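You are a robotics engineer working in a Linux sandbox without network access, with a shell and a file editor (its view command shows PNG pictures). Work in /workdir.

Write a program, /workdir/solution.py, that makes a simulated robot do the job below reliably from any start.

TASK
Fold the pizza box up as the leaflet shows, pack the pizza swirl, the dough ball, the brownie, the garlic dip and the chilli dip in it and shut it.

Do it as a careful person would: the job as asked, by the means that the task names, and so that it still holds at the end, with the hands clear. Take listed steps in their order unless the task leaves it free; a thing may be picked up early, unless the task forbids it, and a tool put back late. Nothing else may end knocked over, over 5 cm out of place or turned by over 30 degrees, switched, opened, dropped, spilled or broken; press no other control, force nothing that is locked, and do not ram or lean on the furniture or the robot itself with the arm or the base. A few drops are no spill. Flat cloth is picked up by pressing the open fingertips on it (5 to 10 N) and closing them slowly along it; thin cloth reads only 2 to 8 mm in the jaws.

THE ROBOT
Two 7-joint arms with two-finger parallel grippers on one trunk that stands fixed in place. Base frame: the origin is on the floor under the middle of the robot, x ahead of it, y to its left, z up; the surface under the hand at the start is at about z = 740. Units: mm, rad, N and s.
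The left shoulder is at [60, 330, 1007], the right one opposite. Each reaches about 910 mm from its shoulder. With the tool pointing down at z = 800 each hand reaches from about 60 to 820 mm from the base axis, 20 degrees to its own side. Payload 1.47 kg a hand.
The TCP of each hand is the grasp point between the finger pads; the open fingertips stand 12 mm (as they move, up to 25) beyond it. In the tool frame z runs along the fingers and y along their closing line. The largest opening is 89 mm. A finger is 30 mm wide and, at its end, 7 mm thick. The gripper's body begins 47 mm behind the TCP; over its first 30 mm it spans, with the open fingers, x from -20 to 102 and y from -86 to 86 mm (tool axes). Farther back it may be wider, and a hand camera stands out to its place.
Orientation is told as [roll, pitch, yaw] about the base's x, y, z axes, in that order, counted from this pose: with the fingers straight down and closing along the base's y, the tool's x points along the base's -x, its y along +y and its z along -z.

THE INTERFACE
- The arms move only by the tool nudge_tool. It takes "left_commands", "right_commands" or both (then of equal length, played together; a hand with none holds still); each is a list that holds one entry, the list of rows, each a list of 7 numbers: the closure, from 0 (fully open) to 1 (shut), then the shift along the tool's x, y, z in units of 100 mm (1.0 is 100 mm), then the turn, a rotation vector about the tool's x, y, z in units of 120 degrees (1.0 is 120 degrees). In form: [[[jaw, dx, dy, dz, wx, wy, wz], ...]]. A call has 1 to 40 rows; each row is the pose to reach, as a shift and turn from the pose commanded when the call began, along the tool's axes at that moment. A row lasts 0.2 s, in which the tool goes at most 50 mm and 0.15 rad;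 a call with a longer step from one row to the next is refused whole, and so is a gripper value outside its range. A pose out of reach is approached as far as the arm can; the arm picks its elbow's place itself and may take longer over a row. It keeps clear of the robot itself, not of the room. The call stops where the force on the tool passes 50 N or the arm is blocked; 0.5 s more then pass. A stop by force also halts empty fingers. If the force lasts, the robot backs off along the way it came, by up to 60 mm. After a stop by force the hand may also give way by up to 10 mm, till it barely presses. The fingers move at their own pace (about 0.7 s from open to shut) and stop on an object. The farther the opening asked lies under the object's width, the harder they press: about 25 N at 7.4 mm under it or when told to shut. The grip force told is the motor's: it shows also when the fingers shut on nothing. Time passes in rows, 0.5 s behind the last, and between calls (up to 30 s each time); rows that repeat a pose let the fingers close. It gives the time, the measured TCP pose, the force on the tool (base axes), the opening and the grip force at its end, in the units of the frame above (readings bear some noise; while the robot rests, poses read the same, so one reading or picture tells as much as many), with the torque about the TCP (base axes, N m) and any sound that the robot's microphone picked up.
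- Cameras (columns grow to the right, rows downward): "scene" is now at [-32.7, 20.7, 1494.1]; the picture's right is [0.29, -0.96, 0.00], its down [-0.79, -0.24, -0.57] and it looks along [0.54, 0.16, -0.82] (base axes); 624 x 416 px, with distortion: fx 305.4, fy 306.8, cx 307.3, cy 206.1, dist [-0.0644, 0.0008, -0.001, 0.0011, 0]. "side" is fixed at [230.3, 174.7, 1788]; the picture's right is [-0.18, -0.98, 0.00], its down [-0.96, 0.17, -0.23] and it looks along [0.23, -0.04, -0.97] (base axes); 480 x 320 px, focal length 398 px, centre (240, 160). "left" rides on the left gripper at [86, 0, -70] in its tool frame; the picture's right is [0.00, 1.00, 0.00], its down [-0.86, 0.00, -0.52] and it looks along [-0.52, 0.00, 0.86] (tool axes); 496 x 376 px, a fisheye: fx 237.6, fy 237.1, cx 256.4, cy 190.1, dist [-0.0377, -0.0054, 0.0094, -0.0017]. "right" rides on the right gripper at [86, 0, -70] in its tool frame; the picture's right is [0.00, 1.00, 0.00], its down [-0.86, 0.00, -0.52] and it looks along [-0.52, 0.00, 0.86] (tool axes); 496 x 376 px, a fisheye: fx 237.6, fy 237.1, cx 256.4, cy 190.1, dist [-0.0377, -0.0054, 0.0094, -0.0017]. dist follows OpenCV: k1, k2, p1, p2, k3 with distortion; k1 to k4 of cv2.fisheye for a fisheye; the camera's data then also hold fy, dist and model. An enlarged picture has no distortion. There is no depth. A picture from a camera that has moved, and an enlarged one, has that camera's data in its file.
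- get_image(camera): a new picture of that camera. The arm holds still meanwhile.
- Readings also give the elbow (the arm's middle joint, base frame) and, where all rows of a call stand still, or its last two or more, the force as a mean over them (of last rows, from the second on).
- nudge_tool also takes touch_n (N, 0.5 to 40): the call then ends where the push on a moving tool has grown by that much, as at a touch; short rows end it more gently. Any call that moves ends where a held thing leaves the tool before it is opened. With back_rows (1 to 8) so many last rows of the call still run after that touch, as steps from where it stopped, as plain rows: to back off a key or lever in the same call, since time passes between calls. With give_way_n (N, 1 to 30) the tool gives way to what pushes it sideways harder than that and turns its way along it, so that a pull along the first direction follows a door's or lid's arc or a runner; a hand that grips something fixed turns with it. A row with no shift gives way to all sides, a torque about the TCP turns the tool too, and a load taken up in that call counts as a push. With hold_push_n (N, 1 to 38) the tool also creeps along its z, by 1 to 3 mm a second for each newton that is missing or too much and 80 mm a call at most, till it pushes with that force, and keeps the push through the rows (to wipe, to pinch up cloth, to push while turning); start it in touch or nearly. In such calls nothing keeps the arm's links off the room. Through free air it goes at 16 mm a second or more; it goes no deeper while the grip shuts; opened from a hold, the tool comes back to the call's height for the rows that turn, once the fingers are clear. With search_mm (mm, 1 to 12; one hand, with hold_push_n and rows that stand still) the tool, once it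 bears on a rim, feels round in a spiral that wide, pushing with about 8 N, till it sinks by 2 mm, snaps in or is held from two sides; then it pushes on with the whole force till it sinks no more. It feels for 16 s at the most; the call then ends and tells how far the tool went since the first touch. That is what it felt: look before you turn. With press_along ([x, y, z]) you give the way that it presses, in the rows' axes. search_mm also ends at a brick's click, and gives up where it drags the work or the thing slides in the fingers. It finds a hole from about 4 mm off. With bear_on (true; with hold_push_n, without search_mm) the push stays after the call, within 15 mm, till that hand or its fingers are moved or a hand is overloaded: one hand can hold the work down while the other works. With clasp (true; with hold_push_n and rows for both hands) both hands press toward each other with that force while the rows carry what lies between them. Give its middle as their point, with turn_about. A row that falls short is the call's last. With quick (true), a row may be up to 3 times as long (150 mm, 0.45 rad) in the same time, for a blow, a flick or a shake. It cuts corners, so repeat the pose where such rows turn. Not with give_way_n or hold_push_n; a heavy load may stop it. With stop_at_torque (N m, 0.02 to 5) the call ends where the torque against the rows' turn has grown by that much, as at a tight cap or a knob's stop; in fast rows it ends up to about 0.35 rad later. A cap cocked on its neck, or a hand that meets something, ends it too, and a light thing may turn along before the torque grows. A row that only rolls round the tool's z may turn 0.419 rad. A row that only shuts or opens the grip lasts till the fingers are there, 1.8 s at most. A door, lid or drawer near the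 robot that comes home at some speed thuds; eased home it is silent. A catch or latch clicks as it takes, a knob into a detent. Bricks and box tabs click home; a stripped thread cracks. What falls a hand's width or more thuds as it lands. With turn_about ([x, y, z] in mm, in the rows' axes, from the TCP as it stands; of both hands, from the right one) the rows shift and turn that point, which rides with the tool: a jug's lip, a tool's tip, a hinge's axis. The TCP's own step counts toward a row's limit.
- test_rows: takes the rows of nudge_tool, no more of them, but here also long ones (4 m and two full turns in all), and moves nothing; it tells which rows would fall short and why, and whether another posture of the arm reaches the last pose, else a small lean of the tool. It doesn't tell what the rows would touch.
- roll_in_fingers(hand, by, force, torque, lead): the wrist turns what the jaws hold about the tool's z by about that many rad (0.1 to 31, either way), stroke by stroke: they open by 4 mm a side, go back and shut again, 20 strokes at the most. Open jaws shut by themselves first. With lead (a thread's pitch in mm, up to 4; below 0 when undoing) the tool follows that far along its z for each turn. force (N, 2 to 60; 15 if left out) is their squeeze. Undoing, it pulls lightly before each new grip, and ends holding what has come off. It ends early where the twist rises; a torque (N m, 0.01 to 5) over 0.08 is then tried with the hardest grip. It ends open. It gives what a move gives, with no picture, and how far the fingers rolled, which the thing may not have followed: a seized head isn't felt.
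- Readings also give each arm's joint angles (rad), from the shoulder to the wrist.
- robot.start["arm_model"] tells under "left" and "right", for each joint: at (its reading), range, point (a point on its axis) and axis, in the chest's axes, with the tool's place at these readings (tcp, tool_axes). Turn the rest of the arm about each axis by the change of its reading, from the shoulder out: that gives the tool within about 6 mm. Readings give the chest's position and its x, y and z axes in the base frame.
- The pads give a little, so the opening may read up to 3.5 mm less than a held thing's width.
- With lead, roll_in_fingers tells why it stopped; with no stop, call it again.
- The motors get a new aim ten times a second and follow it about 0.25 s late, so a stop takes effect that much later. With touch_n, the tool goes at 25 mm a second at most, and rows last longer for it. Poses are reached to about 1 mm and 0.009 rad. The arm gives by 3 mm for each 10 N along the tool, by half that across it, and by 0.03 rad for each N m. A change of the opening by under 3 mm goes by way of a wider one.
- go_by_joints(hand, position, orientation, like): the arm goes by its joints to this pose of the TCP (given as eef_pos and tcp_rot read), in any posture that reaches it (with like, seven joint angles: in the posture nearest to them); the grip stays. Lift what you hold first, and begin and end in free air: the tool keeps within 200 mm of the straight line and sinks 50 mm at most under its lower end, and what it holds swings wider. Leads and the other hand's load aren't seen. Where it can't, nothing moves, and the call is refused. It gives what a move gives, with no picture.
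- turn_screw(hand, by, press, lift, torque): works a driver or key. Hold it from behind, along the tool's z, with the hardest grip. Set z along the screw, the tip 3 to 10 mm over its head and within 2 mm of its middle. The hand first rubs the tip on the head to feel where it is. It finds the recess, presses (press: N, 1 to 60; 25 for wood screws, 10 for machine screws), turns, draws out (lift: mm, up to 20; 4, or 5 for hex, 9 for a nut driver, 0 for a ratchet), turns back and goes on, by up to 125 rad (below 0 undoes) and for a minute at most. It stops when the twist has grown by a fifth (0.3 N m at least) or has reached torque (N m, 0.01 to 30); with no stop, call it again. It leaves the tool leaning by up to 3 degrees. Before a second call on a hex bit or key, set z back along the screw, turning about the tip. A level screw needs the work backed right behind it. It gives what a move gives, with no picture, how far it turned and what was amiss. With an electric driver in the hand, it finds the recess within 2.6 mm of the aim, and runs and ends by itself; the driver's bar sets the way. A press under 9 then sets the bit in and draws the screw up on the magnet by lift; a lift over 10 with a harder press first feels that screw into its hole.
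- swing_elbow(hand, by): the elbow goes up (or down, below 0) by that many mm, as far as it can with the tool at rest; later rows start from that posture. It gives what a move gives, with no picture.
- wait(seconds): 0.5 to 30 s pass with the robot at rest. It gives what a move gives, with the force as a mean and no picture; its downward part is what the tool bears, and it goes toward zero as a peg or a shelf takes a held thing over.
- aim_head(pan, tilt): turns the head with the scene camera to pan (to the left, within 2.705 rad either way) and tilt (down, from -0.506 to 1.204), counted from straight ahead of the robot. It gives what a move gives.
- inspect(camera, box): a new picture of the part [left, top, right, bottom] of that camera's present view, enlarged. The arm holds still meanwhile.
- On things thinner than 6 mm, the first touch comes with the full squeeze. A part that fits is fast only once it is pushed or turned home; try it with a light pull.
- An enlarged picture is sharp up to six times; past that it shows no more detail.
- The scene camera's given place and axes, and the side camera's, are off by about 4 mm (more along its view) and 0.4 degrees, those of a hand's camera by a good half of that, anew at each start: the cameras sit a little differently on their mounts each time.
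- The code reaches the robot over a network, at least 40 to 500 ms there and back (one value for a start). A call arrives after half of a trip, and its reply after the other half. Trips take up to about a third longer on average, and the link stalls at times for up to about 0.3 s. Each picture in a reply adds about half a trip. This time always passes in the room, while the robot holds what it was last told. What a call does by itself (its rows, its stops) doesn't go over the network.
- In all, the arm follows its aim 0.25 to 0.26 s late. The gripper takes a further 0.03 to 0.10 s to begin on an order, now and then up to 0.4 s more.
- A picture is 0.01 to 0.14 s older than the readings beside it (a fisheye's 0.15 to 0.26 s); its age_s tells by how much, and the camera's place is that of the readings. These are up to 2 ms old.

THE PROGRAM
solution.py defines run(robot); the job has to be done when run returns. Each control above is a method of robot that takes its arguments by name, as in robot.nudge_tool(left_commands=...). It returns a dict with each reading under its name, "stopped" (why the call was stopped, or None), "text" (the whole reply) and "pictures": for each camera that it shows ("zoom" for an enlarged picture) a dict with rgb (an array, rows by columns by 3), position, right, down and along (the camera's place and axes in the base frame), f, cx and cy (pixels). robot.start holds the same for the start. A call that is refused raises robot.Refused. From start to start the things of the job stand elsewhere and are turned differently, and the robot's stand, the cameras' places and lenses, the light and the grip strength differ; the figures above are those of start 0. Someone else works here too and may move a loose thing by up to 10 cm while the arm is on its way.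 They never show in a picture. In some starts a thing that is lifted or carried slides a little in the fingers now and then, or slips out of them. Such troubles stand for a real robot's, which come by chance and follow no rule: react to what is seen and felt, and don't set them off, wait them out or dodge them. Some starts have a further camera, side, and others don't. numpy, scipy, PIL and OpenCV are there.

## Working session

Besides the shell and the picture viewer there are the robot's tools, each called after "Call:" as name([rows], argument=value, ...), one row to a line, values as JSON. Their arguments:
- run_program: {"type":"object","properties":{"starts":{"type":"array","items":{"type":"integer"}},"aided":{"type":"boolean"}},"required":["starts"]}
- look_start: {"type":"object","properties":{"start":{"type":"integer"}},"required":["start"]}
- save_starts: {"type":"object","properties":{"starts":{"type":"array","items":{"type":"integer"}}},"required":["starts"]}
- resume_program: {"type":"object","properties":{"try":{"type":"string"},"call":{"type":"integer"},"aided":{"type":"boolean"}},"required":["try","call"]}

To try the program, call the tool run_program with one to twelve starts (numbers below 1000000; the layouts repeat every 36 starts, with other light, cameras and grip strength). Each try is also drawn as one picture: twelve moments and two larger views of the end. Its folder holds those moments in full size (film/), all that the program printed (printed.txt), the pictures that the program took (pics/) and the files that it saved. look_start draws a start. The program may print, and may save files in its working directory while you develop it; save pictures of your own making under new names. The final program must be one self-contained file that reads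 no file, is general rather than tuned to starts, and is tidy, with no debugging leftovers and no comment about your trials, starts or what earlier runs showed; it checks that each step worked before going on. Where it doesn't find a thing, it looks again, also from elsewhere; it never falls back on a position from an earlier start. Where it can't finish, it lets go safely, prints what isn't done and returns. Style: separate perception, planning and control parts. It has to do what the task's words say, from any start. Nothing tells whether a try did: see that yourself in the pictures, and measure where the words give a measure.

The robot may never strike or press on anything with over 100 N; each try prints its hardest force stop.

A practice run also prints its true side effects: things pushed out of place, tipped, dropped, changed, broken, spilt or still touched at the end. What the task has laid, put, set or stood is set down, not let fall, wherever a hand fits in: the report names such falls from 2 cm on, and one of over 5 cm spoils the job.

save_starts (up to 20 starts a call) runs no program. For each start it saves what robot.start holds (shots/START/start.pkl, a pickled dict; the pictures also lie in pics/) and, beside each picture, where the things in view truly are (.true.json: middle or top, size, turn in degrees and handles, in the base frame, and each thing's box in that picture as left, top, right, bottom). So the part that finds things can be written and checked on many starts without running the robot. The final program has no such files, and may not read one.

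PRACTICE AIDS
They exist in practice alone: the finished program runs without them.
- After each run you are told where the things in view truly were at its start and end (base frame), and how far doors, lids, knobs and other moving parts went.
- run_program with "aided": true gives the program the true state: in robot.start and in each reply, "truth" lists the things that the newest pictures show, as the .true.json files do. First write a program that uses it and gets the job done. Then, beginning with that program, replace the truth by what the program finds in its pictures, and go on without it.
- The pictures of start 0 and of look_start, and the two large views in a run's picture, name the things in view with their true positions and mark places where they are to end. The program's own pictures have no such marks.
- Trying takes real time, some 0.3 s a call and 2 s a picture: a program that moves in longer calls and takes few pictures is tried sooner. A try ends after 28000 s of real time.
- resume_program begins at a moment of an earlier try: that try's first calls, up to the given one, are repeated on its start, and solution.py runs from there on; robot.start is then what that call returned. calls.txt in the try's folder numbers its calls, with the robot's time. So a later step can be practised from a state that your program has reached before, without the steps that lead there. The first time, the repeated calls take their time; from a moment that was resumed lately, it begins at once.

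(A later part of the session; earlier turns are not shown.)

Call:
run_program(starts=[132,133,134,135,136,137,138,139,140,141,142,143])

```text
start 132: the program ran to its end; ended at 779 s after 469 calls; force stops 0; side effects: none; picture: runs/082_start132/film.png
truly, at the start (base frame, mm): pizza box middle [484.0, 167.0, 741.0], turned 177.0 degrees; pizza swirl middle [474.0, 462.0, 761.0], turned 88.0 degrees; pizza box inside top [484.0, 165.0, 743.0], turned 177.0 degrees; dough ball middle [569.0, 459.0, 764.0], turned 128.0 degrees; brownie middle [664.0, 456.0, 760.0], turned 96.0 degrees; garlic dip middle [523.0, 538.0, 762.0], turned -92.0 degrees; chilli dip middle [619.0, 536.0, 762.0], turned -72.0 degrees; pizza box back wall middle [479.0, 44.0, 741.0], turned to -0.0 degrees (shut 90.0, open 0.0); pizza box right back ear middle [361.0, 50.0, 741.0], turned to 0.0 degrees (shut 90.0, open 0.0); pizza box right side middle [366.0, 172.0, 741.0], turned to 0.0 degrees (shut 90.0, open 0.0); pizza box left back ear middle [597.0, 39.0, 741.0], turned to 0.0 degrees (shut 90.0, open 0.0); pizza box lid middle [474.0, -74.0, 741.0], turned to 0.0 degrees (shut 90.0, open 0.0); pizza box left side middle [602.0, 162.0, 741.0], turned to 0.0 degrees (shut 90.0, open 0.0); pizza box right lid wing middle [366.0, -73.0, 741.0], turned to 0.0 degrees (shut 90.0, open 0.0); pizza box left lid wing middle [581.0, -83.0, 741.0], turned to 0.0 degrees (shut 90.0, open 0.0); pizza box front wall middle [490.0, 290.0, 741.0], turned to -0.0 degrees (shut 90.0, open 0.0)
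truly, at the end (base frame, mm): pizza box middle [459.0, 162.0, 741.0], turned 177.0 degrees; pizza swirl middle [488.0, 124.0, 754.0], turned 68.0 degrees; pizza box inside top [459.0, 160.0, 743.0], turned 177.0 degrees; dough ball middle [417.0, 130.0, 757.0], turned -115.0 degrees; brownie middle [462.0, 195.0, 753.0], turned 87.0 degrees; garlic dip middle [411.0, 199.0, 755.0], turned -49.0 degrees; chilli dip middle [515.0, 193.0, 755.0], turned -25.0 degrees; pizza box wall top middle [465.0, 255.0, 795.0], turned to 83.9 degrees (shut 90.0, open 0.0); pizza box front wall middle [465.0, 259.0, 768.0], turned to 89.5 degrees (shut 90.0, open 0.0); pizza box inner wall middle [464.0, 252.0, 769.0], turned to 95.8 degrees (shut 90.0, open 0.0); pizza box lid flap middle [464.0, 247.0, 767.0], turned to 85.2 degrees (shut 90.0, open 0.0); pizza box right front ear middle [402.0, 259.0, 768.0], turned to 89.6 degrees (shut 90.0, open 0.0); pizza box left front ear middle [527.0, 252.0, 768.0], turned to 89.6 degrees (shut 90.0, open 0.0); pizza box back wall middle [454.0, 65.0, 768.0], turned to 87.7 degrees (shut 90.0, open 0.0); pizza box left back ear middle [516.0, 65.0, 768.0], turned to 89.7 degrees (shut 90.0, open 0.0); pizza box right back ear middle [392.0, 72.0, 768.0], turned to 89.7 degrees (shut 90.0, open 0.0)
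truly, parts that move: pizza box back wall turns from 90 (shut) to 0 (open) degrees: -0 at the start, -0.1 to 90.5 on the way, 87.7 at the end; pizza box right back ear turns from 90 (shut) to 0 (open) degrees: 0 at the start, -60.1 to 155.4 on the way, 89.7 at the end; pizza box right side turns from 90 (shut) to 0 (open) degrees: 0 at the start, 0 to 155.6 on the way, 88.9 at the end; pizza box left back ear turns from 90 (shut) to 0 (open) degrees: 0 at the start, -67.8 to 155.9 on the way, 89.7 at the end; pizza box lid turns from 90 (shut) to 0 (open) degrees: 0 at the start, -0.2 to 93.9 on the way, 93.9 at the end; pizza box left side turns from 90 (shut) to 0 (open) degrees: 0 at the start, 0 to 157.8 on the way, 88.9 at the end; pizza box right lid wing turns from 90 (shut) to 0 (open) degrees: 0 at the start, 0 to 163.9 on the way, 94.9 at the end; pizza box left lid wing turns from 90 (shut) to 0 (open) degrees: 0 at the start, 0 to 163.2 on the way, 94 at the end
Trying again to pack the dough ball: it has slipped out of the fingers
The box is folded, packed and shut.

start 133: the program ran to its end; ended at 967 s after 549 calls; force stops 0; side effects: none; picture: runs/082_start133/film.png
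truly, at the start (base frame, mm): pizza box middle [652.0, 49.0, 741.0], turned 146.0 degrees; pizza swirl middle [769.0, 455.0, 761.0], turned -79.0 degrees; pizza box inside top [651.0, 47.0, 743.0], turned 146.0 degrees; dough ball middle [676.0, 437.0, 764.0], turned -39.0 degrees; brownie middle [583.0, 418.0, 760.0], turned -71.0 degrees; garlic dip middle [738.0, 369.0, 762.0], turned 101.0 degrees; chilli dip middle [644.0, 351.0, 762.0], turned 121.0 degrees; pizza box right back ear middle [485.0, 14.0, 741.0], turned to 0.0 degrees (shut 90.0, open 0.0); pizza box right lid wing middle [425.0, -93.0, 741.0], turned to 0.0 degrees (shut 90.0, open 0.0); pizza box right side middle [554.0, 115.0, 741.0], turned to 0.0 degrees (shut 90.0, open 0.0); pizza box back wall middle [582.0, -53.0, 741.0], turned to -0.0 degrees (shut 90.0, open 0.0); pizza box lid middle [516.0, -151.0, 741.0], turned to -0.0 degrees (shut 90.0, open 0.0); white serving board middle [684.0, 397.0, 745.0], turned 101.0 degrees; pizza box left back ear middle [680.0, -119.0, 741.0], turned to 0.0 degrees (shut 90.0, open 0.0); pizza box lid flap middle [452.0, -244.0, 741.0], turned to 0.0 degrees (shut 90.0, open 0.0); pizza box right front ear middle [624.0, 216.0, 741.0], turned to -0.0 degrees (shut 90.0, open 0.0)
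truly, at the end (base frame, mm): pizza box middle [599.0, 92.0, 741.0], turned 180.0 degrees; pizza swirl middle [631.0, 57.0, 754.0], turned -90.0 degrees; dough ball middle [562.0, 57.0, 757.0], turned -50.0 degrees; brownie middle [601.0, 124.0, 753.0], turned -91.0 degrees; garlic dip middle [546.0, 126.0, 755.0], turned 97.0 degrees; chilli dip middle [650.0, 127.0, 755.0], turned 117.0 degrees; pizza box wall top middle [599.0, 186.0, 795.0], turned to 90.0 degrees (shut 90.0, open 0.0); pizza box front wall middle [599.0, 189.0, 768.0], turned to 89.5 degrees (shut 90.0, open 0.0); pizza box inner wall middle [599.0, 182.0, 768.0], turned to 89.3 degrees (shut 90.0, open 0.0); pizza box lid flap middle [599.0, 177.0, 766.0], turned to 85.6 degrees (shut 90.0, open 0.0); pizza box left front ear middle [661.0, 186.0, 768.0], turned to 89.6 degrees (shut 90.0, open 0.0); pizza box back wall middle [599.0, -5.0, 768.0], turned to 87.8 degrees (shut 90.0, open 0.0); pizza box left back ear middle [661.0, -1.0, 768.0], turned to 89.5 degrees (shut 90.0, open 0.0); pizza box right back ear middle [537.0, -1.0, 768.0], turned to 89.5 degrees (shut 90.0, open 0.0); white serving board middle [682.0, 401.0, 745.0], turned 100.0 degrees; pizza box lid middle [599.0, 85.0, 791.0], turned to 94.1 degrees (shut 90.0, open 0.0)
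truly, parts that move: pizza box right back ear turns from 90 (shut) to 0 (open) degrees: 0 at the start, -56.9 to 160.2 on the way, 89.5 at the end; pizza box right lid wing turns from 90 (shut) to 0 (open) degrees: 0 at the start, -6.2 to 170.5 on the way, 99.4 at the end; pizza box right side turns from 90 (shut) to 0 (open) degrees: 0 at the start, -2.3 to 154.4 on the way, 90 at the end; pizza box back wall turns from 90 (shut) to 0 (open) degrees: -0 at the start, -0.3 to 90.5 on the way, 87.8 at the end; pizza box lid turns from 90 (shut) to 0 (open) degrees: -0 at the start, -0.2 to 94.1 on the way, 94.1 at the end; pizza box left back ear turns from 90 (shut) to 0 (open) degrees: 0 at the start, -68 to 156.2 on the way, 89.5 at the end; pizza box lid flap turns from 90 (shut) to 0 (open) degrees: 0 at the start, 0 to 101.9 on the way, 85.6 at the end; pizza box right front ear turns from 90 (shut) to 0 (open) degrees: -0 at the start, -56.9 to 146.9 on the way, 89.6 at the end
Trying again to fold up the near wing: the near wing's edge is not on the pad
Trying again to fold up the near wing: the near wing's edge is not on the pad
The box is folded, packed and shut.

start 134: the program ran to its end; ended at 910 s after 487 calls; force stops 0; side effects: none; picture: runs/082_start134/film.png
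truly, at the start (base frame, mm): pizza box middle [418.0, 114.0, 741.0], turned -169.0 degrees; pizza swirl middle [321.0, 450.0, 761.0], turned 83.0 degrees; pizza box inside top [419.0, 112.0, 743.0], turned -169.0 degrees; dough ball middle [415.0, 439.0, 764.0], turned 123.0 degrees; brownie middle [509.0, 427.0, 760.0], turned 91.0 degrees; garlic dip middle [377.0, 522.0, 762.0], turned -97.0 degrees; chilli dip middle [472.0, 510.0, 762.0], turned -77.0 degrees; pizza box back wall middle [442.0, -7.0, 741.0], turned to -0.0 degrees (shut 90.0, open 0.0); pizza box left back ear middle [557.0, 16.0, 741.0], turned to 0.0 degrees (shut 90.0, open 0.0); pizza box lid middle [464.0, -123.0, 741.0], turned to 0.0 degrees (shut 90.0, open 0.0); pizza box right back ear middle [326.0, -29.0, 741.0], turned to 0.0 degrees (shut 90.0, open 0.0); pizza box left side middle [534.0, 136.0, 741.0], turned to 0.0 degrees (shut 90.0, open 0.0); pizza box left lid wing middle [571.0, -106.0, 741.0], turned to 0.0 degrees (shut 90.0, open 0.0); white serving board middle [420.0, 478.0, 745.0], turned -97.0 degrees; pizza box right side middle [302.0, 91.0, 741.0], turned to 0.0 degrees (shut 90.0, open 0.0); pizza box right lid wing middle [359.0, -147.0, 741.0], turned to 0.0 degrees (shut 90.0, open 0.0)
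truly, at the end (base frame, mm): pizza box middle [417.0, 111.0, 741.0], turned -169.0 degrees; pizza swirl middle [456.0, 80.0, 754.0], turned 69.0 degrees; pizza box inside top [417.0, 109.0, 743.0], turned -169.0 degrees; dough ball middle [389.0, 68.0, 757.0], turned 117.0 degrees; brownie middle [415.0, 142.0, 753.0], turned 101.0 degrees; garlic dip middle [360.0, 132.0, 755.0], turned -47.0 degrees; chilli dip middle [462.0, 151.0, 755.0], turned -99.0 degrees; red-striped towel middle [511.0, -320.0, 756.0]; pizza box wall top middle [399.0, 203.0, 794.0], turned to 91.3 degrees (shut 90.0, open 0.0); pizza box front wall middle [398.0, 206.0, 768.0], turned to 89.5 degrees (shut 90.0, open 0.0); pizza box inner wall middle [399.0, 199.0, 768.0], turned to 88.1 degrees (shut 90.0, open 0.0); pizza box lid flap middle [400.0, 195.0, 766.0], turned to 85.3 degrees (shut 90.0, open 0.0); pizza box left front ear middle [460.0, 214.0, 768.0], turned to 89.6 degrees (shut 90.0, open 0.0); pizza box right front ear middle [338.0, 191.0, 768.0], turned to 89.6 degrees (shut 90.0, open 0.0); pizza box lid middle [418.0, 104.0, 791.0], turned to 94.2 degrees (shut 90.0, open 0.0); yellow cloth middle [318.0, -354.0, 760.0]
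truly, parts that move: pizza box back wall turns from 90 (shut) to 0 (open) degrees: -0 at the start, -0.1 to 90.5 on the way, 87.8 at the end; pizza box left back ear turns from 90 (shut) to 0 (open) degrees: 0 at the start, -65.4 to 155.6 on the way, 89.5 at the end; pizza box lid turns from 90 (shut) to 0 (open) degrees: 0 at the start, -0.1 to 94.2 on the way, 94.2 at the end; pizza box right back ear turns from 90 (shut) to 0 (open) degrees: 0 at the start, -56.8 to 154.8 on the way, 89.5 at the end; pizza box left side turns from 90 (shut) to 0 (open) degrees: 0 at the start, 0 to 157 on the way, 90.1 at the end; pizza box left lid wing turns from 90 (shut) to 0 (open) degrees: 0 at the start, 0 to 165.5 on the way, 96 at the end; pizza box right side turns from 90 (shut) to 0 (open) degrees: 0 at the start, 0 to 154.3 on the way, 90.1 at the end; pizza box right lid wing turns from 90 (shut) to 0 (open) degrees: 0 at the start, 0 to 164.7 on the way, 95.8 at the end
The box is folded, packed and shut.

start 135: the program ran to its end; ended at 941 s after 533 calls; force stops 0; side effects: none; picture: runs/082_start135/film.png
truly, at the start (base frame, mm): pizza box middle [468.0, 181.0, 742.0], turned -155.0 degrees; pizza swirl middle [454.0, 508.0, 761.0], turned 90.0 degrees; pizza box inside top [469.0, 179.0, 743.0], turned -155.0 degrees; dough ball middle [549.0, 509.0, 764.0], turned 130.0 degrees; brownie middle [644.0, 509.0, 760.0], turned 98.0 degrees; garlic dip middle [501.0, 586.0, 762.0], turned -90.0 degrees; chilli dip middle [597.0, 587.0, 762.0], turned -70.0 degrees; pizza box right back ear middle [413.0, 20.0, 742.0], turned to 0.0 degrees (shut 90.0, open 0.0); pizza box right side middle [361.0, 131.0, 742.0], turned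 to -0.0 degrees (shut 90.0, open 0.0); pizza box back wall middle [521.0, 69.0, 742.0], turned to -0.0 degrees (shut 90.0, open 0.0); pizza box right lid wing middle [474.0, -87.0, 742.0], turned to -0.0 degrees (shut 90.0, open 0.0); pizza box right front ear middle [309.0, 242.0, 742.0], turned to 0.0 degrees (shut 90.0, open 0.0); pizza box lid middle [571.0, -38.0, 742.0], turned to 0.5 degrees (shut 90.0, open 0.0); white serving board middle [549.0, 549.0, 745.0], turned -90.0 degrees; pizza box inner wall middle [391.0, 346.0, 742.0], turned to -0.0 degrees (shut 90.0, open 0.0); pizza box front wall middle [416.0, 292.0, 742.0], turned to 0.0 degrees (shut 90.0, open 0.0)
truly, at the end (base frame, mm): pizza box middle [421.0, 267.0, 741.0], turned 172.0 degrees; pizza swirl middle [447.0, 229.0, 754.0], turned 58.0 degrees; pizza box inside top [420.0, 265.0, 743.0], turned 172.0 degrees; dough ball middle [382.0, 239.0, 757.0], turned 103.0 degrees; brownie middle [428.0, 300.0, 753.0], turned 82.0 degrees; chilli dip middle [476.0, 294.0, 755.0], turned -103.0 degrees; red-striped towel middle [608.0, -217.0, 759.0]; pizza box wall top middle [433.0, 359.0, 795.0], turned to 88.2 degrees (shut 90.0, open 0.0); pizza box front wall middle [434.0, 363.0, 768.0], turned to 89.5 degrees (shut 90.0, open 0.0); pizza box inner wall middle [433.0, 356.0, 769.0], turned to 92.2 degrees (shut 90.0, open 0.0); pizza box lid flap middle [432.0, 352.0, 766.0], turned to 84.3 degrees (shut 90.0, open 0.0); pizza box left front ear middle [495.0, 351.0, 768.0], turned to 89.6 degrees (shut 90.0, open 0.0); pizza box right front ear middle [372.0, 368.0, 768.0], turned to 89.6 degrees (shut 90.0, open 0.0); white serving board middle [550.0, 549.0, 745.0], turned -90.0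 degrees; pizza box lid middle [420.0, 260.0, 791.0], turned to 94.1 degrees (shut 90.0, open 0.0); yellow cloth middle [418.0, -254.0, 760.0]
truly, parts that move: pizza box right back ear turns from 90 (shut) to 0 (open) degrees: 0 at the start, -56.7 to 151.4 on the way, 89.5 at the end; pizza box right side turns from 90 (shut) to 0 (open) degrees: -0 at the start, -0 to 154.2 on the way, 90.2 at the end; pizza box back wall turns from 90 (shut) to 0 (open) degrees: -0 at the start, -0.1 to 90.5 on the way, 87.7 at the end; pizza box right lid wing turns from 90 (shut) to 0 (open) degrees: -0 at the start, -0.1 to 164 on the way, 94.9 at the end; pizza box right front ear turns from 90 (shut) to 0 (open) degrees: 0 at the start, -56.7 to 148.3 on the way, 89.6 at the end; pizza box lid turns from 90 (shut) to 0 (open) degrees: 0.5 at the start, -0.1 to 94.1 on the way, 94.1 at the end; pizza box inner wall turns from 90 (shut) to 0 (open) degrees: -0 at the start, -0 to 109.1 on the way, 92.2 at the end; pizza box front wall turns from 90 (shut) to 0 (open) degrees: 0 at the start, -0.1 to 90.3 on the way, 89.5 at the end
The box is folded, packed and shut.

start 136: the program ran to its end; ended at 883 s after 512 calls; force stops 0; side effects: none; picture: runs/082_start136/film.png
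truly, at the start (base frame, mm): pizza box middle [416.0, 133.0, 741.0], turned 163.0 degrees; pizza swirl middle [339.0, 503.0, 761.0], turned 72.0 degrees; pizza box inside top [415.0, 132.0, 743.0], turned 163.0 degrees; dough ball middle [429.0, 475.0, 764.0], turned 112.0 degrees; brownie middle [520.0, 446.0, 760.0], turned 80.0 degrees; garlic dip middle [407.0, 563.0, 762.0], turned -108.0 degrees; chilli dip middle [498.0, 534.0, 762.0], turned -88.0 degrees; pizza box left side middle [529.0, 99.0, 741.0], turned to -0.0 degrees (shut 90.0, open 0.0); pizza box back wall middle [380.0, 16.0, 741.0], turned to -0.0 degrees (shut 90.0, open 0.0); pizza box left back ear middle [493.0, -18.0, 741.0], turned to 0.0 degrees (shut 90.0, open 0.0); pizza box front wall middle [452.0, 251.0, 741.0], turned to -0.0 degrees (shut 90.0, open 0.0); pizza box left front ear middle [565.0, 216.0, 741.0], turned to -0.0 degrees (shut 90.0, open 0.0); pizza box right side middle [303.0, 168.0, 741.0], turned to -0.0 degrees (shut 90.0, open 0.0); pizza box right back ear middle [267.0, 51.0, 741.0], turned to 0.0 degrees (shut 90.0, open 0.0); white serving board middle [441.0, 513.0, 745.0], turned -108.0 degrees; pizza box wall top middle [461.0, 280.0, 741.0], turned to 0.0 degrees (shut 90.0, open 0.0)
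truly, at the end (base frame, mm): pizza box middle [410.0, 178.0, 741.0], turned 179.0 degrees; pizza swirl middle [443.0, 143.0, 754.0], turned 41.0 degrees; pizza box inside top [410.0, 177.0, 743.0], turned 179.0 degrees; dough ball middle [372.0, 143.0, 757.0], turned 90.0 degrees; brownie middle [415.0, 212.0, 753.0], turned 90.0 degrees; garlic dip middle [360.0, 212.0, 755.0], turned -142.0 degrees; chilli dip middle [463.0, 213.0, 755.0], turned -113.0 degrees; yellow cloth middle [358.0, -317.0, 761.0]; pizza box wall top middle [411.0, 272.0, 794.0], turned to 91.5 degrees (shut 90.0, open 0.0); pizza box front wall middle [411.0, 275.0, 768.0], turned to 89.5 degrees (shut 90.0, open 0.0); pizza box inner wall middle [411.0, 268.0, 768.0], turned to 88.1 degrees (shut 90.0, open 0.0); pizza box lid flap middle [410.0, 264.0, 766.0], turned to 85.1 degrees (shut 90.0, open 0.0); pizza box right front ear middle [348.0, 273.0, 768.0], turned to 89.6 degrees (shut 90.0, open 0.0); pizza box left front ear middle [473.0, 271.0, 768.0], turned to 89.6 degrees (shut 90.0, open 0.0); red-striped towel middle [540.0, -270.0, 759.0]; white serving board middle [442.0, 513.0, 745.0], turned -108.0 degrees
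truly, parts that move: pizza box left side turns from 90 (shut) to 0 (open) degrees: -0 at the start, -0 to 157.6 on the way, 90 at the end; pizza box back wall turns from 90 (shut) to 0 (open) degrees: -0 at the start, -0.1 to 90.5 on the way, 87.8 at the end; pizza box left back ear turns from 90 (shut) to 0 (open) degrees: 0 at the start, -67.9 to 156.5 on the way, 89.5 at the end; pizza box front wall turns from 90 (shut) to 0 (open) degrees: -0 at the start, -0.1 to 90.4 on the way, 89.5 at the end; pizza box left front ear turns from 90 (shut) to 0 (open) degrees: -0 at the start, -67.9 to 154.8 on the way, 89.6 at the end; pizza box right side turns from 90 (shut) to 0 (open) degrees: -0 at the start, -0 to 155.1 on the way, 89.9 at the end; pizza box right back ear turns from 90 (shut) to 0 (open) degrees: 0 at the start, -59.9 to 155.4 on the way, 89.5 at the end; pizza box wall top turns from 90 (shut) to 0 (open) degrees: 0 at the start, 0 to 97.1 on the way, 91.5 at the end
The box is folded, packed and shut.

start 137: the program ran to its end; ended at 844 s after 516 calls; force stops 0; side effects: none; picture: runs/082_start137/film.png
truly, at the start (base frame, mm): pizza box middle [472.0, 132.0, 741.0], turned 148.0 degrees; pizza swirl middle [370.0, 429.0, 761.0], turned 94.0 degrees; pizza box inside top [471.0, 130.0, 743.0], turned 148.0 degrees; dough ball middle [465.0, 437.0, 764.0], turned 134.0 degrees; brownie middle [559.0, 444.0, 760.0], turned 102.0 degrees; garlic dip middle [411.0, 511.0, 762.0], turned -86.0 degrees; chilli dip middle [506.0, 518.0, 762.0], turned -66.0 degrees; pizza box back wall middle [406.0, 27.0, 741.0], turned to -0.0 degrees (shut 90.0, open 0.0); pizza box left back ear middle [506.0, -35.0, 741.0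], turned to 0.0 degrees (shut 90.0, open 0.0); pizza box left side middle [572.0, 69.0, 741.0], turned to -0.0 degrees (shut 90.0, open 0.0); white serving board middle [462.0, 477.0, 745.0], turned -86.0 degrees; pizza box lid middle [343.0, -72.0, 741.0], turned to -0.0 degrees (shut 90.0, open 0.0); pizza box left lid wing middle [432.0, -133.0, 741.0], turned to 0.0 degrees (shut 90.0, open 0.0); pizza box right back ear middle [307.0, 91.0, 741.0], turned to 0.0 degrees (shut 90.0, open 0.0); pizza box right side middle [372.0, 195.0, 741.0], turned to 0.0 degrees (shut 90.0, open 0.0); pizza box right lid wing middle [250.0, -18.0, 741.0], turned to 0.0 degrees (shut 90.0, open 0.0)
truly, at the end (base frame, mm): pizza box middle [418.0, 158.0, 741.0], turned 171.0 degrees; pizza swirl middle [444.0, 118.0, 754.0], turned 67.0 degrees; pizza box inside top [418.0, 156.0, 743.0], turned 171.0 degrees; dough ball middle [378.0, 131.0, 757.0], turned 110.0 degrees; brownie middle [426.0, 189.0, 753.0], turned 81.0 degrees; garlic dip middle [373.0, 200.0, 755.0], turned -128.0 degrees; chilli dip middle [476.0, 183.0, 755.0], turned -98.0 degrees; pizza box wall top middle [433.0, 250.0, 794.0], turned to 91.0 degrees (shut 90.0, open 0.0); pizza box front wall middle [434.0, 253.0, 768.0], turned to 89.5 degrees (shut 90.0, open 0.0); pizza box inner wall middle [433.0, 246.0, 768.0], turned to 88.3 degrees (shut 90.0, open 0.0); pizza box lid flap middle [432.0, 242.0, 766.0], turned to 85.5 degrees (shut 90.0, open 0.0); pizza box left front ear middle [495.0, 240.0, 768.0], turned to 89.6 degrees (shut 90.0, open 0.0); pizza box right front ear middle [372.0, 260.0, 768.0], turned to 89.6 degrees (shut 90.0, open 0.0); pizza box back wall middle [402.0, 61.0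, 768.0], turned to 87.8 degrees (shut 90.0, open 0.0); pizza box right back ear middle [341.0, 76.0, 768.0], turned to 89.5 degrees (shut 90.0, open 0.0); pizza box left back ear middle [464.0, 55.0, 768.0], turned to 89.5 degrees (shut 90.0, open 0.0)
truly, parts that move: pizza box back wall turns from 90 (shut) to 0 (open) degrees: -0 at the start, -0.1 to 90.5 on the way, 87.8 at the end; pizza box left back ear turns from 90 (shut) to 0 (open) degrees: 0 at the start, -67.4 to 155.6 on the way, 89.5 at the end; pizza box left side turns from 90 (shut) to 0 (open) degrees: -0 at the start, -0 to 157.7 on the way, 90.1 at the end; pizza box lid turns from 90 (shut) to 0 (open) degrees: -0 at the start, -0.2 to 94.3 on the way, 94.3 at the end; pizza box left lid wing turns from 90 (shut) to 0 (open) degrees: 0 at the start, 0 to 164.3 on the way, 94.8 at the end; pizza box right back ear turns from 90 (shut) to 0 (open) degrees: 0 at the start, -59.6 to 153.2 on the way, 89.5 at the end; pizza box right side turns from 90 (shut) to 0 (open) degrees: 0 at the start, 0 to 155.2 on the way, 90.1 at the end; pizza box right lid wing turns from 90 (shut) to 0 (open) degrees: 0 at the start, -0.2 to 164.9 on the way, 95.6 at the end
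Trying again to pack the garlic dip: it has slipped out of the fingers
Trying again to pack the chilli dip: the chilli dip is not between the fingers
The box is folded, packed and shut.

start 138: the program ran to its end; ended at 742 s after 462 calls; force stops 0; side effects: none; picture: runs/082_start138/film.png
truly, at the start (base frame, mm): pizza box middle [369.0, 121.0, 741.0], turned -162.0 degrees; pizza swirl middle [348.0, 445.0, 761.0], turned 92.0 degrees; pizza box inside top [370.0, 119.0, 743.0], turned -162.0 degrees; dough ball middle [443.0, 448.0, 764.0], turned 132.0 degrees; brownie middle [538.0, 451.0, 760.0], turned 100.0 degrees; garlic dip middle [393.0, 525.0, 762.0], turned -88.0 degrees; chilli dip middle [489.0, 528.0, 762.0], turned -68.0 degrees; pizza box left back ear middle [520.0, 42.0, 741.0], turned to 0.0 degrees (shut 90.0, open 0.0); pizza box back wall middle [408.0, 4.0, 741.0], turned to -0.0 degrees (shut 90.0, open 0.0); pizza box left side middle [481.0, 158.0, 741.0], turned to 0.0 degrees (shut 90.0, open 0.0); white serving board middle [442.0, 488.0, 745.0], turned -88.0 degrees; pizza box left lid wing middle [549.0, -77.0, 741.0], turned to 0.0 degrees (shut 90.0, open 0.0); pizza box lid middle [446.0, -108.0, 741.0], turned to 0.0 degrees (shut 90.0, open 0.0); pizza box right back ear middle [296.0, -33.0, 741.0], turned to 0.0 degrees (shut 90.0, open 0.0); pizza box right side middle [257.0, 84.0, 741.0], turned to 0.0 degrees (shut 90.0, open 0.0); pizza box left front ear middle [442.0, 275.0, 741.0], turned to -0.0 degrees (shut 90.0, open 0.0)
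truly, at the end (base frame, mm): pizza box middle [430.0, 163.0, 741.0], turned 174.0 degrees; pizza swirl middle [455.0, 125.0, 754.0], turned 64.0 degrees; pizza box inside top [430.0, 162.0, 743.0], turned 174.0 degrees; dough ball middle [389.0, 131.0, 757.0], turned 109.0 degrees; brownie middle [437.0, 195.0, 753.0], turned 84.0 degrees; garlic dip middle [382.0, 202.0, 755.0], turned -53.0 degrees; chilli dip middle [485.0, 192.0, 755.0], turned -30.0 degrees; pizza box wall top middle [439.0, 256.0, 795.0], turned to 83.9 degrees (shut 90.0, open 0.0); pizza box front wall middle [440.0, 260.0, 768.0], turned to 89.5 degrees (shut 90.0, open 0.0); pizza box inner wall middle [439.0, 253.0, 769.0], turned to 95.3 degrees (shut 90.0, open 0.0); pizza box lid flap middle [439.0, 248.0, 766.0], turned to 85.5 degrees (shut 90.0, open 0.0); pizza box right front ear middle [377.0, 263.0, 768.0], turned to 89.6 degrees (shut 90.0, open 0.0); pizza box left front ear middle [501.0, 250.0, 768.0], turned to 89.6 degrees (shut 90.0, open 0.0); pizza box back wall middle [420.0, 66.0, 768.0], turned to 87.8 degrees (shut 90.0, open 0.0); pizza box left back ear middle [482.0, 64.0, 768.0], turned to 89.7 degrees (shut 90.0, open 0.0); pizza box right back ear middle [358.0, 77.0, 768.0], turned to 89.7 degrees (shut 90.0, open 0.0)
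truly, parts that move: pizza box left back ear turns from 90 (shut) to 0 (open) degrees: 0 at the start, -68 to 155.5 on the way, 89.7 at the end; pizza box back wall turns from 90 (shut) to 0 (open) degrees: -0 at the start, -0.1 to 90.5 on the way, 87.8 at the end; pizza box left side turns from 90 (shut) to 0 (open) degrees: 0 at the start, 0 to 158 on the way, 89.6 at the end; pizza box left lid wing turns from 90 (shut) to 0 (open) degrees: 0 at the start, 0 to 160.5 on the way, 93.5 at the end; pizza box lid turns from 90 (shut) to 0 (open) degrees: 0 at the start, -0.3 to 94.3 on the way, 94.3 at the end; pizza box right back ear turns from 90 (shut) to 0 (open) degrees: 0 at the start, -61.7 to 150.6 on the way, 89.7 at the end; pizza box right side turns from 90 (shut) to 0 (open) degrees: 0 at the start, 0 to 155.8 on the way, 88.9 at the end; pizza box left front ear turns from 90 (shut) to 0 (open) degrees: -0 at the start, -68.1 to 157.7 on the way, 89.6 at the end
The box is folded, packed and shut.

start 139: the program ran to its end; ended at 1226 s after 551 calls; force stops 0; side effects: none; picture: runs/082_start139/film.png
truly, at the start (base frame, mm): pizza box middle [374.0, 210.0, 741.0], turned 179.0 degrees; pizza swirl middle [424.0, 528.0, 761.0], turned 95.0 degrees; pizza box inside top [374.0, 208.0, 743.0], turned 179.0 degrees; dough ball middle [518.0, 536.0, 764.0], turned 135.0 degrees; brownie middle [613.0, 544.0, 760.0], turned 103.0 degrees; garlic dip middle [464.0, 609.0, 762.0], turned -85.0 degrees; chilli dip middle [560.0, 617.0, 762.0], turned -65.0 degrees; pizza box left back ear middle [489.0, 85.0, 741.0], turned to 0.0 degrees (shut 90.0, open 0.0); pizza box back wall middle [371.0, 86.0, 741.0], turned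 to -0.0 degrees (shut 90.0, open 0.0); pizza box left lid wing middle [477.0, -37.0, 741.0], turned to 0.0 degrees (shut 90.0, open 0.0); pizza box lid middle [369.0, -32.0, 741.0], turned to 0.0 degrees (shut 90.0, open 0.0); pizza box leaflet middle [688.0, 136.0, 873.0], turned -85.0 degrees; pizza box left side middle [492.0, 207.0, 741.0], turned to 0.0 degrees (shut 90.0, open 0.0); pizza box right back ear middle [253.0, 89.0, 741.0], turned to 0.0 degrees (shut 90.0, open 0.0); pizza box right lid wing middle [261.0, -33.0, 741.0], turned to 0.0 degrees (shut 90.0, open 0.0); pizza box lid flap middle [367.0, -145.0, 741.0], turned to 0.0 degrees (shut 90.0, open 0.0)
truly, at the end (base frame, mm): pizza box middle [420.0, 244.0, 741.0], turned 172.0 degrees; pizza swirl middle [448.0, 203.0, 754.0], turned 57.0 degrees; pizza box inside top [420.0, 242.0, 743.0], turned 172.0 degrees; dough ball middle [378.0, 217.0, 757.0], turned 105.0 degrees; brownie middle [429.0, 276.0, 753.0], turned 83.0 degrees; garlic dip middle [374.0, 284.0, 755.0], turned -128.0 degrees; chilli dip middle [477.0, 268.0, 755.0], turned -103.0 degrees; yellow cloth middle [322.0, -269.0, 753.0]; pizza box wall top middle [434.0, 337.0, 795.0], turned to 87.8 degrees (shut 90.0, open 0.0); pizza box front wall middle [434.0, 340.0, 768.0], turned to 89.5 degrees (shut 90.0, open 0.0); pizza box inner wall middle [433.0, 333.0, 769.0], turned to 91.4 degrees (shut 90.0, open 0.0); red-striped towel middle [489.0, -220.0, 759.0]; pizza box lid flap middle [432.0, 328.0, 766.0], turned to 85.5 degrees (shut 90.0, open 0.0); pizza box left front ear middle [495.0, 328.0, 768.0], turned to 89.6 degrees (shut 90.0, open 0.0); pizza box right front ear middle [372.0, 345.0, 768.0], turned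 to 89.6 degrees (shut 90.0, open 0.0); pizza box lid middle [419.0, 237.0, 791.0], turned to 94.3 degrees (shut 90.0, open 0.0)
truly, parts that move: pizza box left back ear turns from 90 (shut) to 0 (open) degrees: 0 at the start, -68.6 to 155.6 on the way, 89.5 at the end; pizza box back wall turns from 90 (shut) to 0 (open) degrees: -0 at the start, -0.1 to 90.5 on the way, 87.8 at the end; pizza box left lid wing turns from 90 (shut) to 0 (open) degrees: 0 at the start, 0 to 164.5 on the way, 96.5 at the end; pizza box lid turns from 90 (shut) to 0 (open) degrees: 0 at the start, -0.2 to 94.3 on the way, 94.3 at the end; pizza box left side turns from 90 (shut) to 0 (open) degrees: 0 at the start, 0 to 158.1 on the way, 90.1 at the end; pizza box right back ear turns from 90 (shut) to 0 (open) degrees: 0 at the start, -56.3 to 152.5 on the way, 89.5 at the end; pizza box right lid wing turns from 90 (shut) to 0 (open) degrees: 0 at the start, 0 to 163.1 on the way, 95.8 at the end; pizza box lid flap turns from 90 (shut) to 0 (open) degrees: 0 at the start, 0 to 101.8 on the way, 85.5 at the end
The box is folded, packed and shut.

start 140: the program ran to its end; ended at 1216 s after 760 calls; force stops 3, the hardest at 53 N; side effects: red towel was pushed out of place; yellow cloth was pushed out of place; picture: runs/082_start140/film.png
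truly, at the start (base frame, mm): pizza box middle [482.0, 163.0, 741.0], turned 177.0 degrees; pizza swirl middle [474.0, 575.0, 761.0], turned -85.0 degrees; pizza box inside top [482.0, 161.0, 743.0], turned 177.0 degrees; dough ball middle [379.0, 567.0, 764.0], turned -45.0 degrees; brownie middle [285.0, 559.0, 760.0], turned -77.0 degrees; garlic dip middle [434.0, 493.0, 762.0], turned 95.0 degrees; chilli dip middle [338.0, 486.0, 762.0], turned 115.0 degrees; pizza box back wall middle [476.0, 40.0, 742.0], turned to 0.1 degrees (shut 90.0, open 0.0); pizza box right back ear middle [358.0, 46.0, 742.0], turned to 0.0 degrees (shut 90.0, open 0.0); pizza box lid middle [469.0, -78.0, 743.0], turned to 0.7 degrees (shut 90.0, open 0.0); pizza box left back ear middle [593.0, 34.0, 741.0], turned to 0.0 degrees (shut 90.0, open 0.0); pizza box right lid wing middle [361.0, -76.0, 743.0], turned to -0.0 degrees (shut 90.0, open 0.0); pizza box right side middle [364.0, 169.0, 741.0], turned to 0.0 degrees (shut 90.0, open 0.0); white serving board middle [383.0, 527.0, 745.0], turned 95.0 degrees; pizza box left lid wing middle [577.0, -87.0, 743.0], turned to -0.0 degrees (shut 90.0, open 0.0); pizza box left side middle [600.0, 157.0, 741.0], turned to 0.0 degrees (shut 90.0, open 0.0)
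truly, at the end (base frame, mm): pizza box middle [428.0, 181.0, 741.0], turned -177.0 degrees; pizza swirl middle [461.0, 147.0, 754.0], turned -114.0 degrees; pizza box inside top [428.0, 179.0, 743.0], turned -177.0 degrees; dough ball middle [391.0, 143.0, 757.0], turned -80.0 degrees; brownie middle [426.0, 212.0, 753.0], turned -88.0 degrees; garlic dip middle [371.0, 210.0, 755.0], turned 73.0 degrees; chilli dip middle [480.0, 213.0, 755.0], turned 88.0 degrees; pizza box wall top middle [424.0, 274.0, 794.0], turned to 92.9 degrees (shut 90.0, open 0.0); pizza box lid flap middle [444.0, -162.0, 782.0], turned to 53.1 degrees (shut 90.0, open 0.0); pizza box front wall middle [424.0, 277.0, 768.0], turned to 89.5 degrees (shut 90.0, open 0.0); pizza box inner wall middle [424.0, 270.0, 768.0], turned to 86.3 degrees (shut 90.0, open 0.0); pizza box left front ear middle [486.0, 277.0, 768.0], turned to 89.6 degrees (shut 90.0, open 0.0); pizza box right front ear middle [362.0, 271.0, 768.0], turned to 89.6 degrees (shut 90.0, open 0.0); pizza box left side middle [520.0, 185.0, 768.0], turned to 90.1 degrees (shut 90.0, open 0.0); pizza box right lid wing middle [355.0, -65.0, 773.0], turned to 98.5 degrees (shut 90.0, open 0.0); pizza box right side middle [337.0, 176.0, 768.0], turned to 90.0 degrees (shut 90.0, open 0.0)
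truly, parts that move: pizza box back wall turns from 90 (shut) to 0 (open) degrees: 0.1 at the start, -2.7 to 0.6 on the way, 0.1 at the end; pizza box right back ear turns from 90 (shut) to 0 (open) degrees: 0 at the start, -50 to 153.6 on the way, 89.5 at the end; pizza box lid turns from 90 (shut) to 0 (open) degrees: 0.7 at the start, -0.5 to 18.1 on the way, 6.1 at the end; pizza box left back ear turns from 90 (shut) to 0 (open) degrees: 0 at the start, -68.3 to 155.3 on the way, 86.8 at the end; pizza box right lid wing turns from 90 (shut) to 0 (open) degrees: -0 at the start, -0 to 168.4 on the way, 98.5 at the end; pizza box right side turns from 90 (shut) to 0 (open) degrees: 0 at the start, 0 to 152.4 on the way, 90 at the end; pizza box left lid wing turns from 90 (shut) to 0 (open) degrees: -0 at the start, -0 to 165.3 on the way, 96.5 at the end; pizza box left side turns from 90 (shut) to 0 (open) degrees: 0 at the start, 0 to 158 on the way, 90.1 at the end
Trying again to get the cloth off the blank: the cloth is caught on the card
Trying again to get the cloth off the blank: stopped in row 2 (left hand): the force on the tool passed its limit at 50 N (the readings are from after the stop); the commanded pose is now the measured one
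Trying again to fold up the back wall: the back wall does not stay up
Trying again to fold up the near wing: stopped in row 7 (right hand): the force on the tool passed its limit at 53 N (the readings are from after the stop); the commanded pose is now the measured one
Trying again to pack the brownie: the fingers came down on the brownie
Trying again to shut the lid: stopped in row 6 (right hand): the force on the tool passed its limit at 51 N (the readings are from after the stop); the commanded pose is now the measured one
Trying again to shut the lid: the box is not where it can be seen
Trying again to shut the lid: the box is not where it can be seen
Trying again to shut the lid: the box is not where it can be seen
Could not shut the lid: the box is not where it can be seen
Not done: shut the lid; put the cloth back

start 141: the program ran to its end; ended at 744 s after 449 calls; force stops 0; side effects: none; picture: runs/082_start141/film.png
truly, at the start (base frame, mm): pizza box middle [511.0, 159.0, 741.0], turned 170.0 degrees; pizza swirl middle [442.0, 436.0, 761.0], turned 91.0 degrees; pizza box inside top [511.0, 157.0, 743.0], turned 170.0 degrees; dough ball middle [537.0, 438.0, 764.0], turned 131.0 degrees; brownie middle [632.0, 440.0, 760.0], turned 99.0 degrees; garlic dip middle [487.0, 515.0, 762.0], turned -89.0 degrees; chilli dip middle [583.0, 517.0, 762.0], turned -69.0 degrees; pizza box right front ear middle [417.0, 300.0, 741.0], turned to -0.0 degrees (shut 90.0, open 0.0); pizza box right back ear middle [374.0, 59.0, 741.0], turned to 0.0 degrees (shut 90.0, open 0.0); white serving board middle [536.0, 478.0, 745.0], turned -89.0 degrees; pizza box right side middle [395.0, 180.0, 741.0], turned to 0.0 degrees (shut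 90.0, open 0.0); pizza box back wall middle [490.0, 38.0, 741.0], turned to -0.0 degrees (shut 90.0, open 0.0); pizza box right lid wing middle [362.0, -63.0, 741.0], turned to 0.0 degrees (shut 90.0, open 0.0); pizza box inner wall middle [543.0, 339.0, 741.0], turned to -0.0 degrees (shut 90.0, open 0.0); pizza box lid middle [469.0, -78.0, 741.0], turned to 0.0 degrees (shut 90.0, open 0.0); pizza box wall top middle [538.0, 310.0, 741.0], turned to -0.0 degrees (shut 90.0, open 0.0)
truly, at the end (base frame, mm): pizza box middle [469.0, 167.0, 741.0], turned 172.0 degrees; pizza swirl middle [495.0, 129.0, 754.0], turned 67.0 degrees; pizza box inside top [468.0, 166.0, 743.0], turned 172.0 degrees; dough ball middle [430.0, 136.0, 757.0], turned 110.0 degrees; brownie middle [476.0, 200.0, 753.0], turned 82.0 degrees; garlic dip middle [421.0, 211.0, 755.0], turned -130.0 degrees; chilli dip middle [524.0, 195.0, 755.0], turned -37.0 degrees; pizza box wall top middle [482.0, 260.0, 795.0], turned to 87.4 degrees (shut 90.0, open 0.0); pizza box front wall middle [482.0, 263.0, 768.0], turned to 89.5 degrees (shut 90.0, open 0.0); pizza box inner wall middle [481.0, 256.0, 769.0], turned to 92.2 degrees (shut 90.0, open 0.0); pizza box lid flap middle [481.0, 252.0, 767.0], turned to 85.2 degrees (shut 90.0, open 0.0); pizza box left front ear middle [544.0, 251.0, 768.0], turned to 89.6 degrees (shut 90.0, open 0.0); pizza box right front ear middle [420.0, 269.0, 768.0], turned to 89.6 degrees (shut 90.0, open 0.0); pizza box back wall middle [455.0, 71.0, 768.0], turned to 87.7 degrees (shut 90.0, open 0.0); pizza box right back ear middle [394.0, 84.0, 768.0], turned to 89.5 degrees (shut 90.0, open 0.0); pizza box left back ear middle [517.0, 66.0, 768.0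], turned to 89.5 degrees (shut 90.0, open 0.0)
truly, parts that move: pizza box right front ear turns from 90 (shut) to 0 (open) degrees: -0 at the start, -54.2 to 148.6 on the way, 89.6 at the end; pizza box right back ear turns from 90 (shut) to 0 (open) degrees: 0 at the start, -54.1 to 159.8 on the way, 89.5 at the end; pizza box right side turns from 90 (shut) to 0 (open) degrees: 0 at the start, 0 to 153.5 on the way, 89.8 at the end; pizza box back wall turns from 90 (shut) to 0 (open) degrees: -0 at the start, -0.1 to 90.5 on the way, 87.7 at the end; pizza box right lid wing turns from 90 (shut) to 0 (open) degrees: 0 at the start, 0 to 163 on the way, 94.5 at the end; pizza box inner wall turns from 90 (shut) to 0 (open) degrees: -0 at the start, -0 to 109.7 on the way, 92.2 at the end; pizza box lid turns from 90 (shut) to 0 (open) degrees: 0 at the start, -0.2 to 94.1 on the way, 94.1 at the end; pizza box wall top turns from 90 (shut) to 0 (open) degrees: -0 at the start, -0 to 94.2 on the way, 87.4 at the end
The box is folded, packed and shut.

start 142: the program ran to its end; ended at 983 s after 501 calls; force stops 0; side effects: none; picture: runs/082_start142/film.png
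truly, at the start (base frame, mm): pizza box middle [552.0, 252.0, 741.0], turned 155.0 degrees; pizza swirl middle [553.0, 646.0, 761.0], turned -87.0 degrees; pizza box inside top [551.0, 250.0, 743.0], turned 155.0 degrees; dough ball middle [458.0, 641.0, 764.0], turned -47.0 degrees; brownie middle [363.0, 637.0, 760.0], turned -79.0 degrees; garlic dip middle [510.0, 566.0, 762.0], turned 93.0 degrees; chilli dip middle [414.0, 561.0, 762.0], turned 113.0 degrees; pizza box lid middle [451.0, 32.0, 741.0], turned to 0.0 degrees (shut 90.0, open 0.0); pizza box left lid wing middle [548.0, -16.0, 741.0], turned to 0.0 degrees (shut 90.0, open 0.0); pizza box back wall middle [500.0, 139.0, 741.0], turned to -0.0 degrees (shut 90.0, open 0.0); pizza box right lid wing middle [352.0, 74.0, 741.0], turned to 0.0 degrees (shut 90.0, open 0.0); white serving board middle [460.0, 601.0, 745.0], turned 93.0 degrees; pizza box lid flap middle [404.0, -71.0, 741.0], turned to 0.0 degrees (shut 90.0, open 0.0); pizza box left back ear middle [608.0, 91.0, 741.0], turned to 0.0 degrees (shut 90.0, open 0.0); pizza box right front ear middle [495.0, 412.0, 741.0], turned to -0.0 degrees (shut 90.0, open 0.0); pizza box right back ear middle [393.0, 189.0, 741.0], turned to 0.0 degrees (shut 90.0, open 0.0)
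truly, at the end (base frame, mm): pizza box middle [422.0, 263.0, 741.0], turned 173.0 degrees; pizza swirl middle [453.0, 223.0, 754.0], turned -38.0 degrees; pizza box inside top [421.0, 262.0, 743.0], turned 173.0 degrees; dough ball middle [380.0, 234.0, 757.0], turned -2.0 degrees; brownie middle [433.0, 295.0, 753.0], turned -5.0 degrees; garlic dip middle [374.0, 302.0, 755.0], turned 57.0 degrees; chilli dip middle [481.0, 300.0, 755.0], turned 72.0 degrees; pizza box wall top middle [433.0, 356.0, 795.0], turned to 84.8 degrees (shut 90.0, open 0.0); pizza box front wall middle [434.0, 359.0, 768.0], turned to 89.5 degrees (shut 90.0, open 0.0); pizza box inner wall middle [433.0, 352.0, 769.0], turned to 94.4 degrees (shut 90.0, open 0.0); pizza box lid flap middle [432.0, 348.0, 766.0], turned to 85.5 degrees (shut 90.0, open 0.0); pizza box right front ear middle [372.0, 364.0, 768.0], turned to 89.6 degrees (shut 90.0, open 0.0); pizza box left front ear middle [495.0, 348.0, 768.0], turned to 89.6 degrees (shut 90.0, open 0.0); pizza box back wall middle [409.0, 167.0, 768.0], turned to 87.8 degrees (shut 90.0, open 0.0); pizza box left back ear middle [471.0, 163.0, 768.0], turned to 89.7 degrees (shut 90.0, open 0.0); pizza box right back ear middle [348.0, 179.0, 768.0], turned to 89.7 degrees (shut 90.0, open 0.0)
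truly, parts that move: pizza box lid turns from 90 (shut) to 0 (open) degrees: 0 at the start, -0.2 to 94.3 on the way, 94.3 at the end; pizza box left lid wing turns from 90 (shut) to 0 (open) degrees: 0 at the start, 0 to 161.3 on the way, 94.5 at the end; pizza box back wall turns from 90 (shut) to 0 (open) degrees: -0 at the start, -0.1 to 90.5 on the way, 87.8 at the end; pizza box right lid wing turns from 90 (shut) to 0 (open) degrees: 0 at the start, 0 to 164 on the way, 96.1 at the end; pizza box lid flap turns from 90 (shut) to 0 (open) degrees: 0 at the start, 0 to 100.7 on the way, 85.5 at the end; pizza box left back ear turns from 90 (shut) to 0 (open) degrees: 0 at the start, -65.3 to 151.6 on the way, 89.7 at the end; pizza box right front ear turns from 90 (shut) to 0 (open) degrees: -0 at the start, -58.9 to 148.5 on the way, 89.6 at the end; pizza box right back ear turns from 90 (shut) to 0 (open) degrees: 0 at the start, -58.9 to 157.8 on the way, 89.7 at the end
The box is folded, packed and shut.

start 143: the program ran to its end; ended at 748 s after 438 calls; force stops 0; side effects: none; picture: runs/082_start143/film.png
truly, at the start (base frame, mm): pizza box middle [468.0, 215.0, 741.0], turned 163.0 degrees; pizza swirl middle [440.0, 538.0, 761.0], turned 89.0 degrees; pizza box inside top [467.0, 213.0, 743.0], turned 163.0 degrees; dough ball middle [535.0, 537.0, 764.0], turned 129.0 degrees; brownie middle [630.0, 536.0, 760.0], turned 97.0 degrees; garlic dip middle [488.0, 616.0, 762.0], turned -91.0 degrees; chilli dip middle [584.0, 614.0, 762.0], turned -71.0 degrees; pizza box back wall middle [432.0, 97.0, 741.0], turned to -0.0 degrees (shut 90.0, open 0.0); pizza box lid middle [398.0, -16.0, 741.0], turned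 to 0.0 degrees (shut 90.0, open 0.0); pizza box left lid wing middle [500.0, -51.0, 741.0], turned to 0.0 degrees (shut 90.0, open 0.0); pizza box left back ear middle [545.0, 63.0, 741.0], turned to 0.0 degrees (shut 90.0, open 0.0); pizza box right front ear middle [391.0, 366.0, 741.0], turned to -0.0 degrees (shut 90.0, open 0.0); pizza box right lid wing middle [293.0, 12.0, 741.0], turned to 0.0 degrees (shut 90.0, open 0.0); pizza box right back ear middle [319.0, 132.0, 741.0], turned to 0.0 degrees (shut 90.0, open 0.0); pizza box lid flap middle [364.0, -125.0, 741.0], turned to 0.0 degrees (shut 90.0, open 0.0); pizza box left side middle [581.0, 180.0, 741.0], turned to 0.0 degrees (shut 90.0, open 0.0)
truly, at the end (base frame, mm): pizza box middle [468.0, 223.0, 741.0], turned 164.0 degrees; pizza swirl middle [490.0, 181.0, 754.0], turned 44.0 degrees; pizza box inside top [467.0, 221.0, 743.0], turned 164.0 degrees; dough ball middle [421.0, 198.0, 757.0], turned 90.0 degrees; brownie middle [483.0, 250.0, 753.0], turned 74.0 degrees; garlic dip middle [425.0, 268.0, 755.0], turned -141.0 degrees; chilli dip middle [531.0, 251.0, 755.0], turned -116.0 degrees; pizza box wall top middle [494.0, 312.0, 794.0], turned to 90.7 degrees (shut 90.0, open 0.0); pizza box front wall middle [495.0, 316.0, 768.0], turned to 89.5 degrees (shut 90.0, open 0.0); pizza box inner wall middle [493.0, 309.0, 768.0], turned to 88.5 degrees (shut 90.0, open 0.0); pizza box lid flap middle [492.0, 304.0, 766.0], turned to 85.5 degrees (shut 90.0, open 0.0); pizza box left front ear middle [554.0, 295.0, 768.0], turned to 89.6 degrees (shut 90.0, open 0.0); pizza box back wall middle [440.0, 129.0, 768.0], turned to 87.8 degrees (shut 90.0, open 0.0); pizza box left back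 ear middle [501.0, 116.0, 768.0], turned to 89.5 degrees (shut 90.0, open 0.0); pizza box right back ear middle [382.0, 151.0, 768.0], turned to 89.5 degrees (shut 90.0, open 0.0); pizza box lid middle [466.0, 216.0, 791.0], turned to 94.3 degrees (shut 90.0, open 0.0)
truly, parts that move: pizza box back wall turns from 90 (shut) to 0 (open) degrees: -0 at the start, -0.1 to 90.5 on the way, 87.8 at the end; pizza box lid turns from 90 (shut) to 0 (open) degrees: 0 at the start, -0.3 to 94.3 on the way, 94.3 at the end; pizza box left lid wing turns from 90 (shut) to 0 (open) degrees: 0 at the start, 0 to 158.9 on the way, 91.8 at the end; pizza box left back ear turns from 90 (shut) to 0 (open) degrees: 0 at the start, -66.5 to 153.8 on the way, 89.5 at the end; pizza box right front ear turns from 90 (shut) to 0 (open) degrees: -0 at the start, -59.9 to 151.6 on the way, 89.6 at the end; pizza box right lid wing turns from 90 (shut) to 0 (open) degrees: 0 at the start, 0 to 164 on the way, 95 at the end; pizza box right back ear turns from 90 (shut) to 0 (open) degrees: 0 at the start, -59.8 to 154.5 on the way, 89.5 at the end; pizza box lid flap turns from 90 (shut) to 0 (open) degrees: 0 at the start, 0 to 103.3 on the way, 85.5 at the end
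The box is folded, packed and shut.
```

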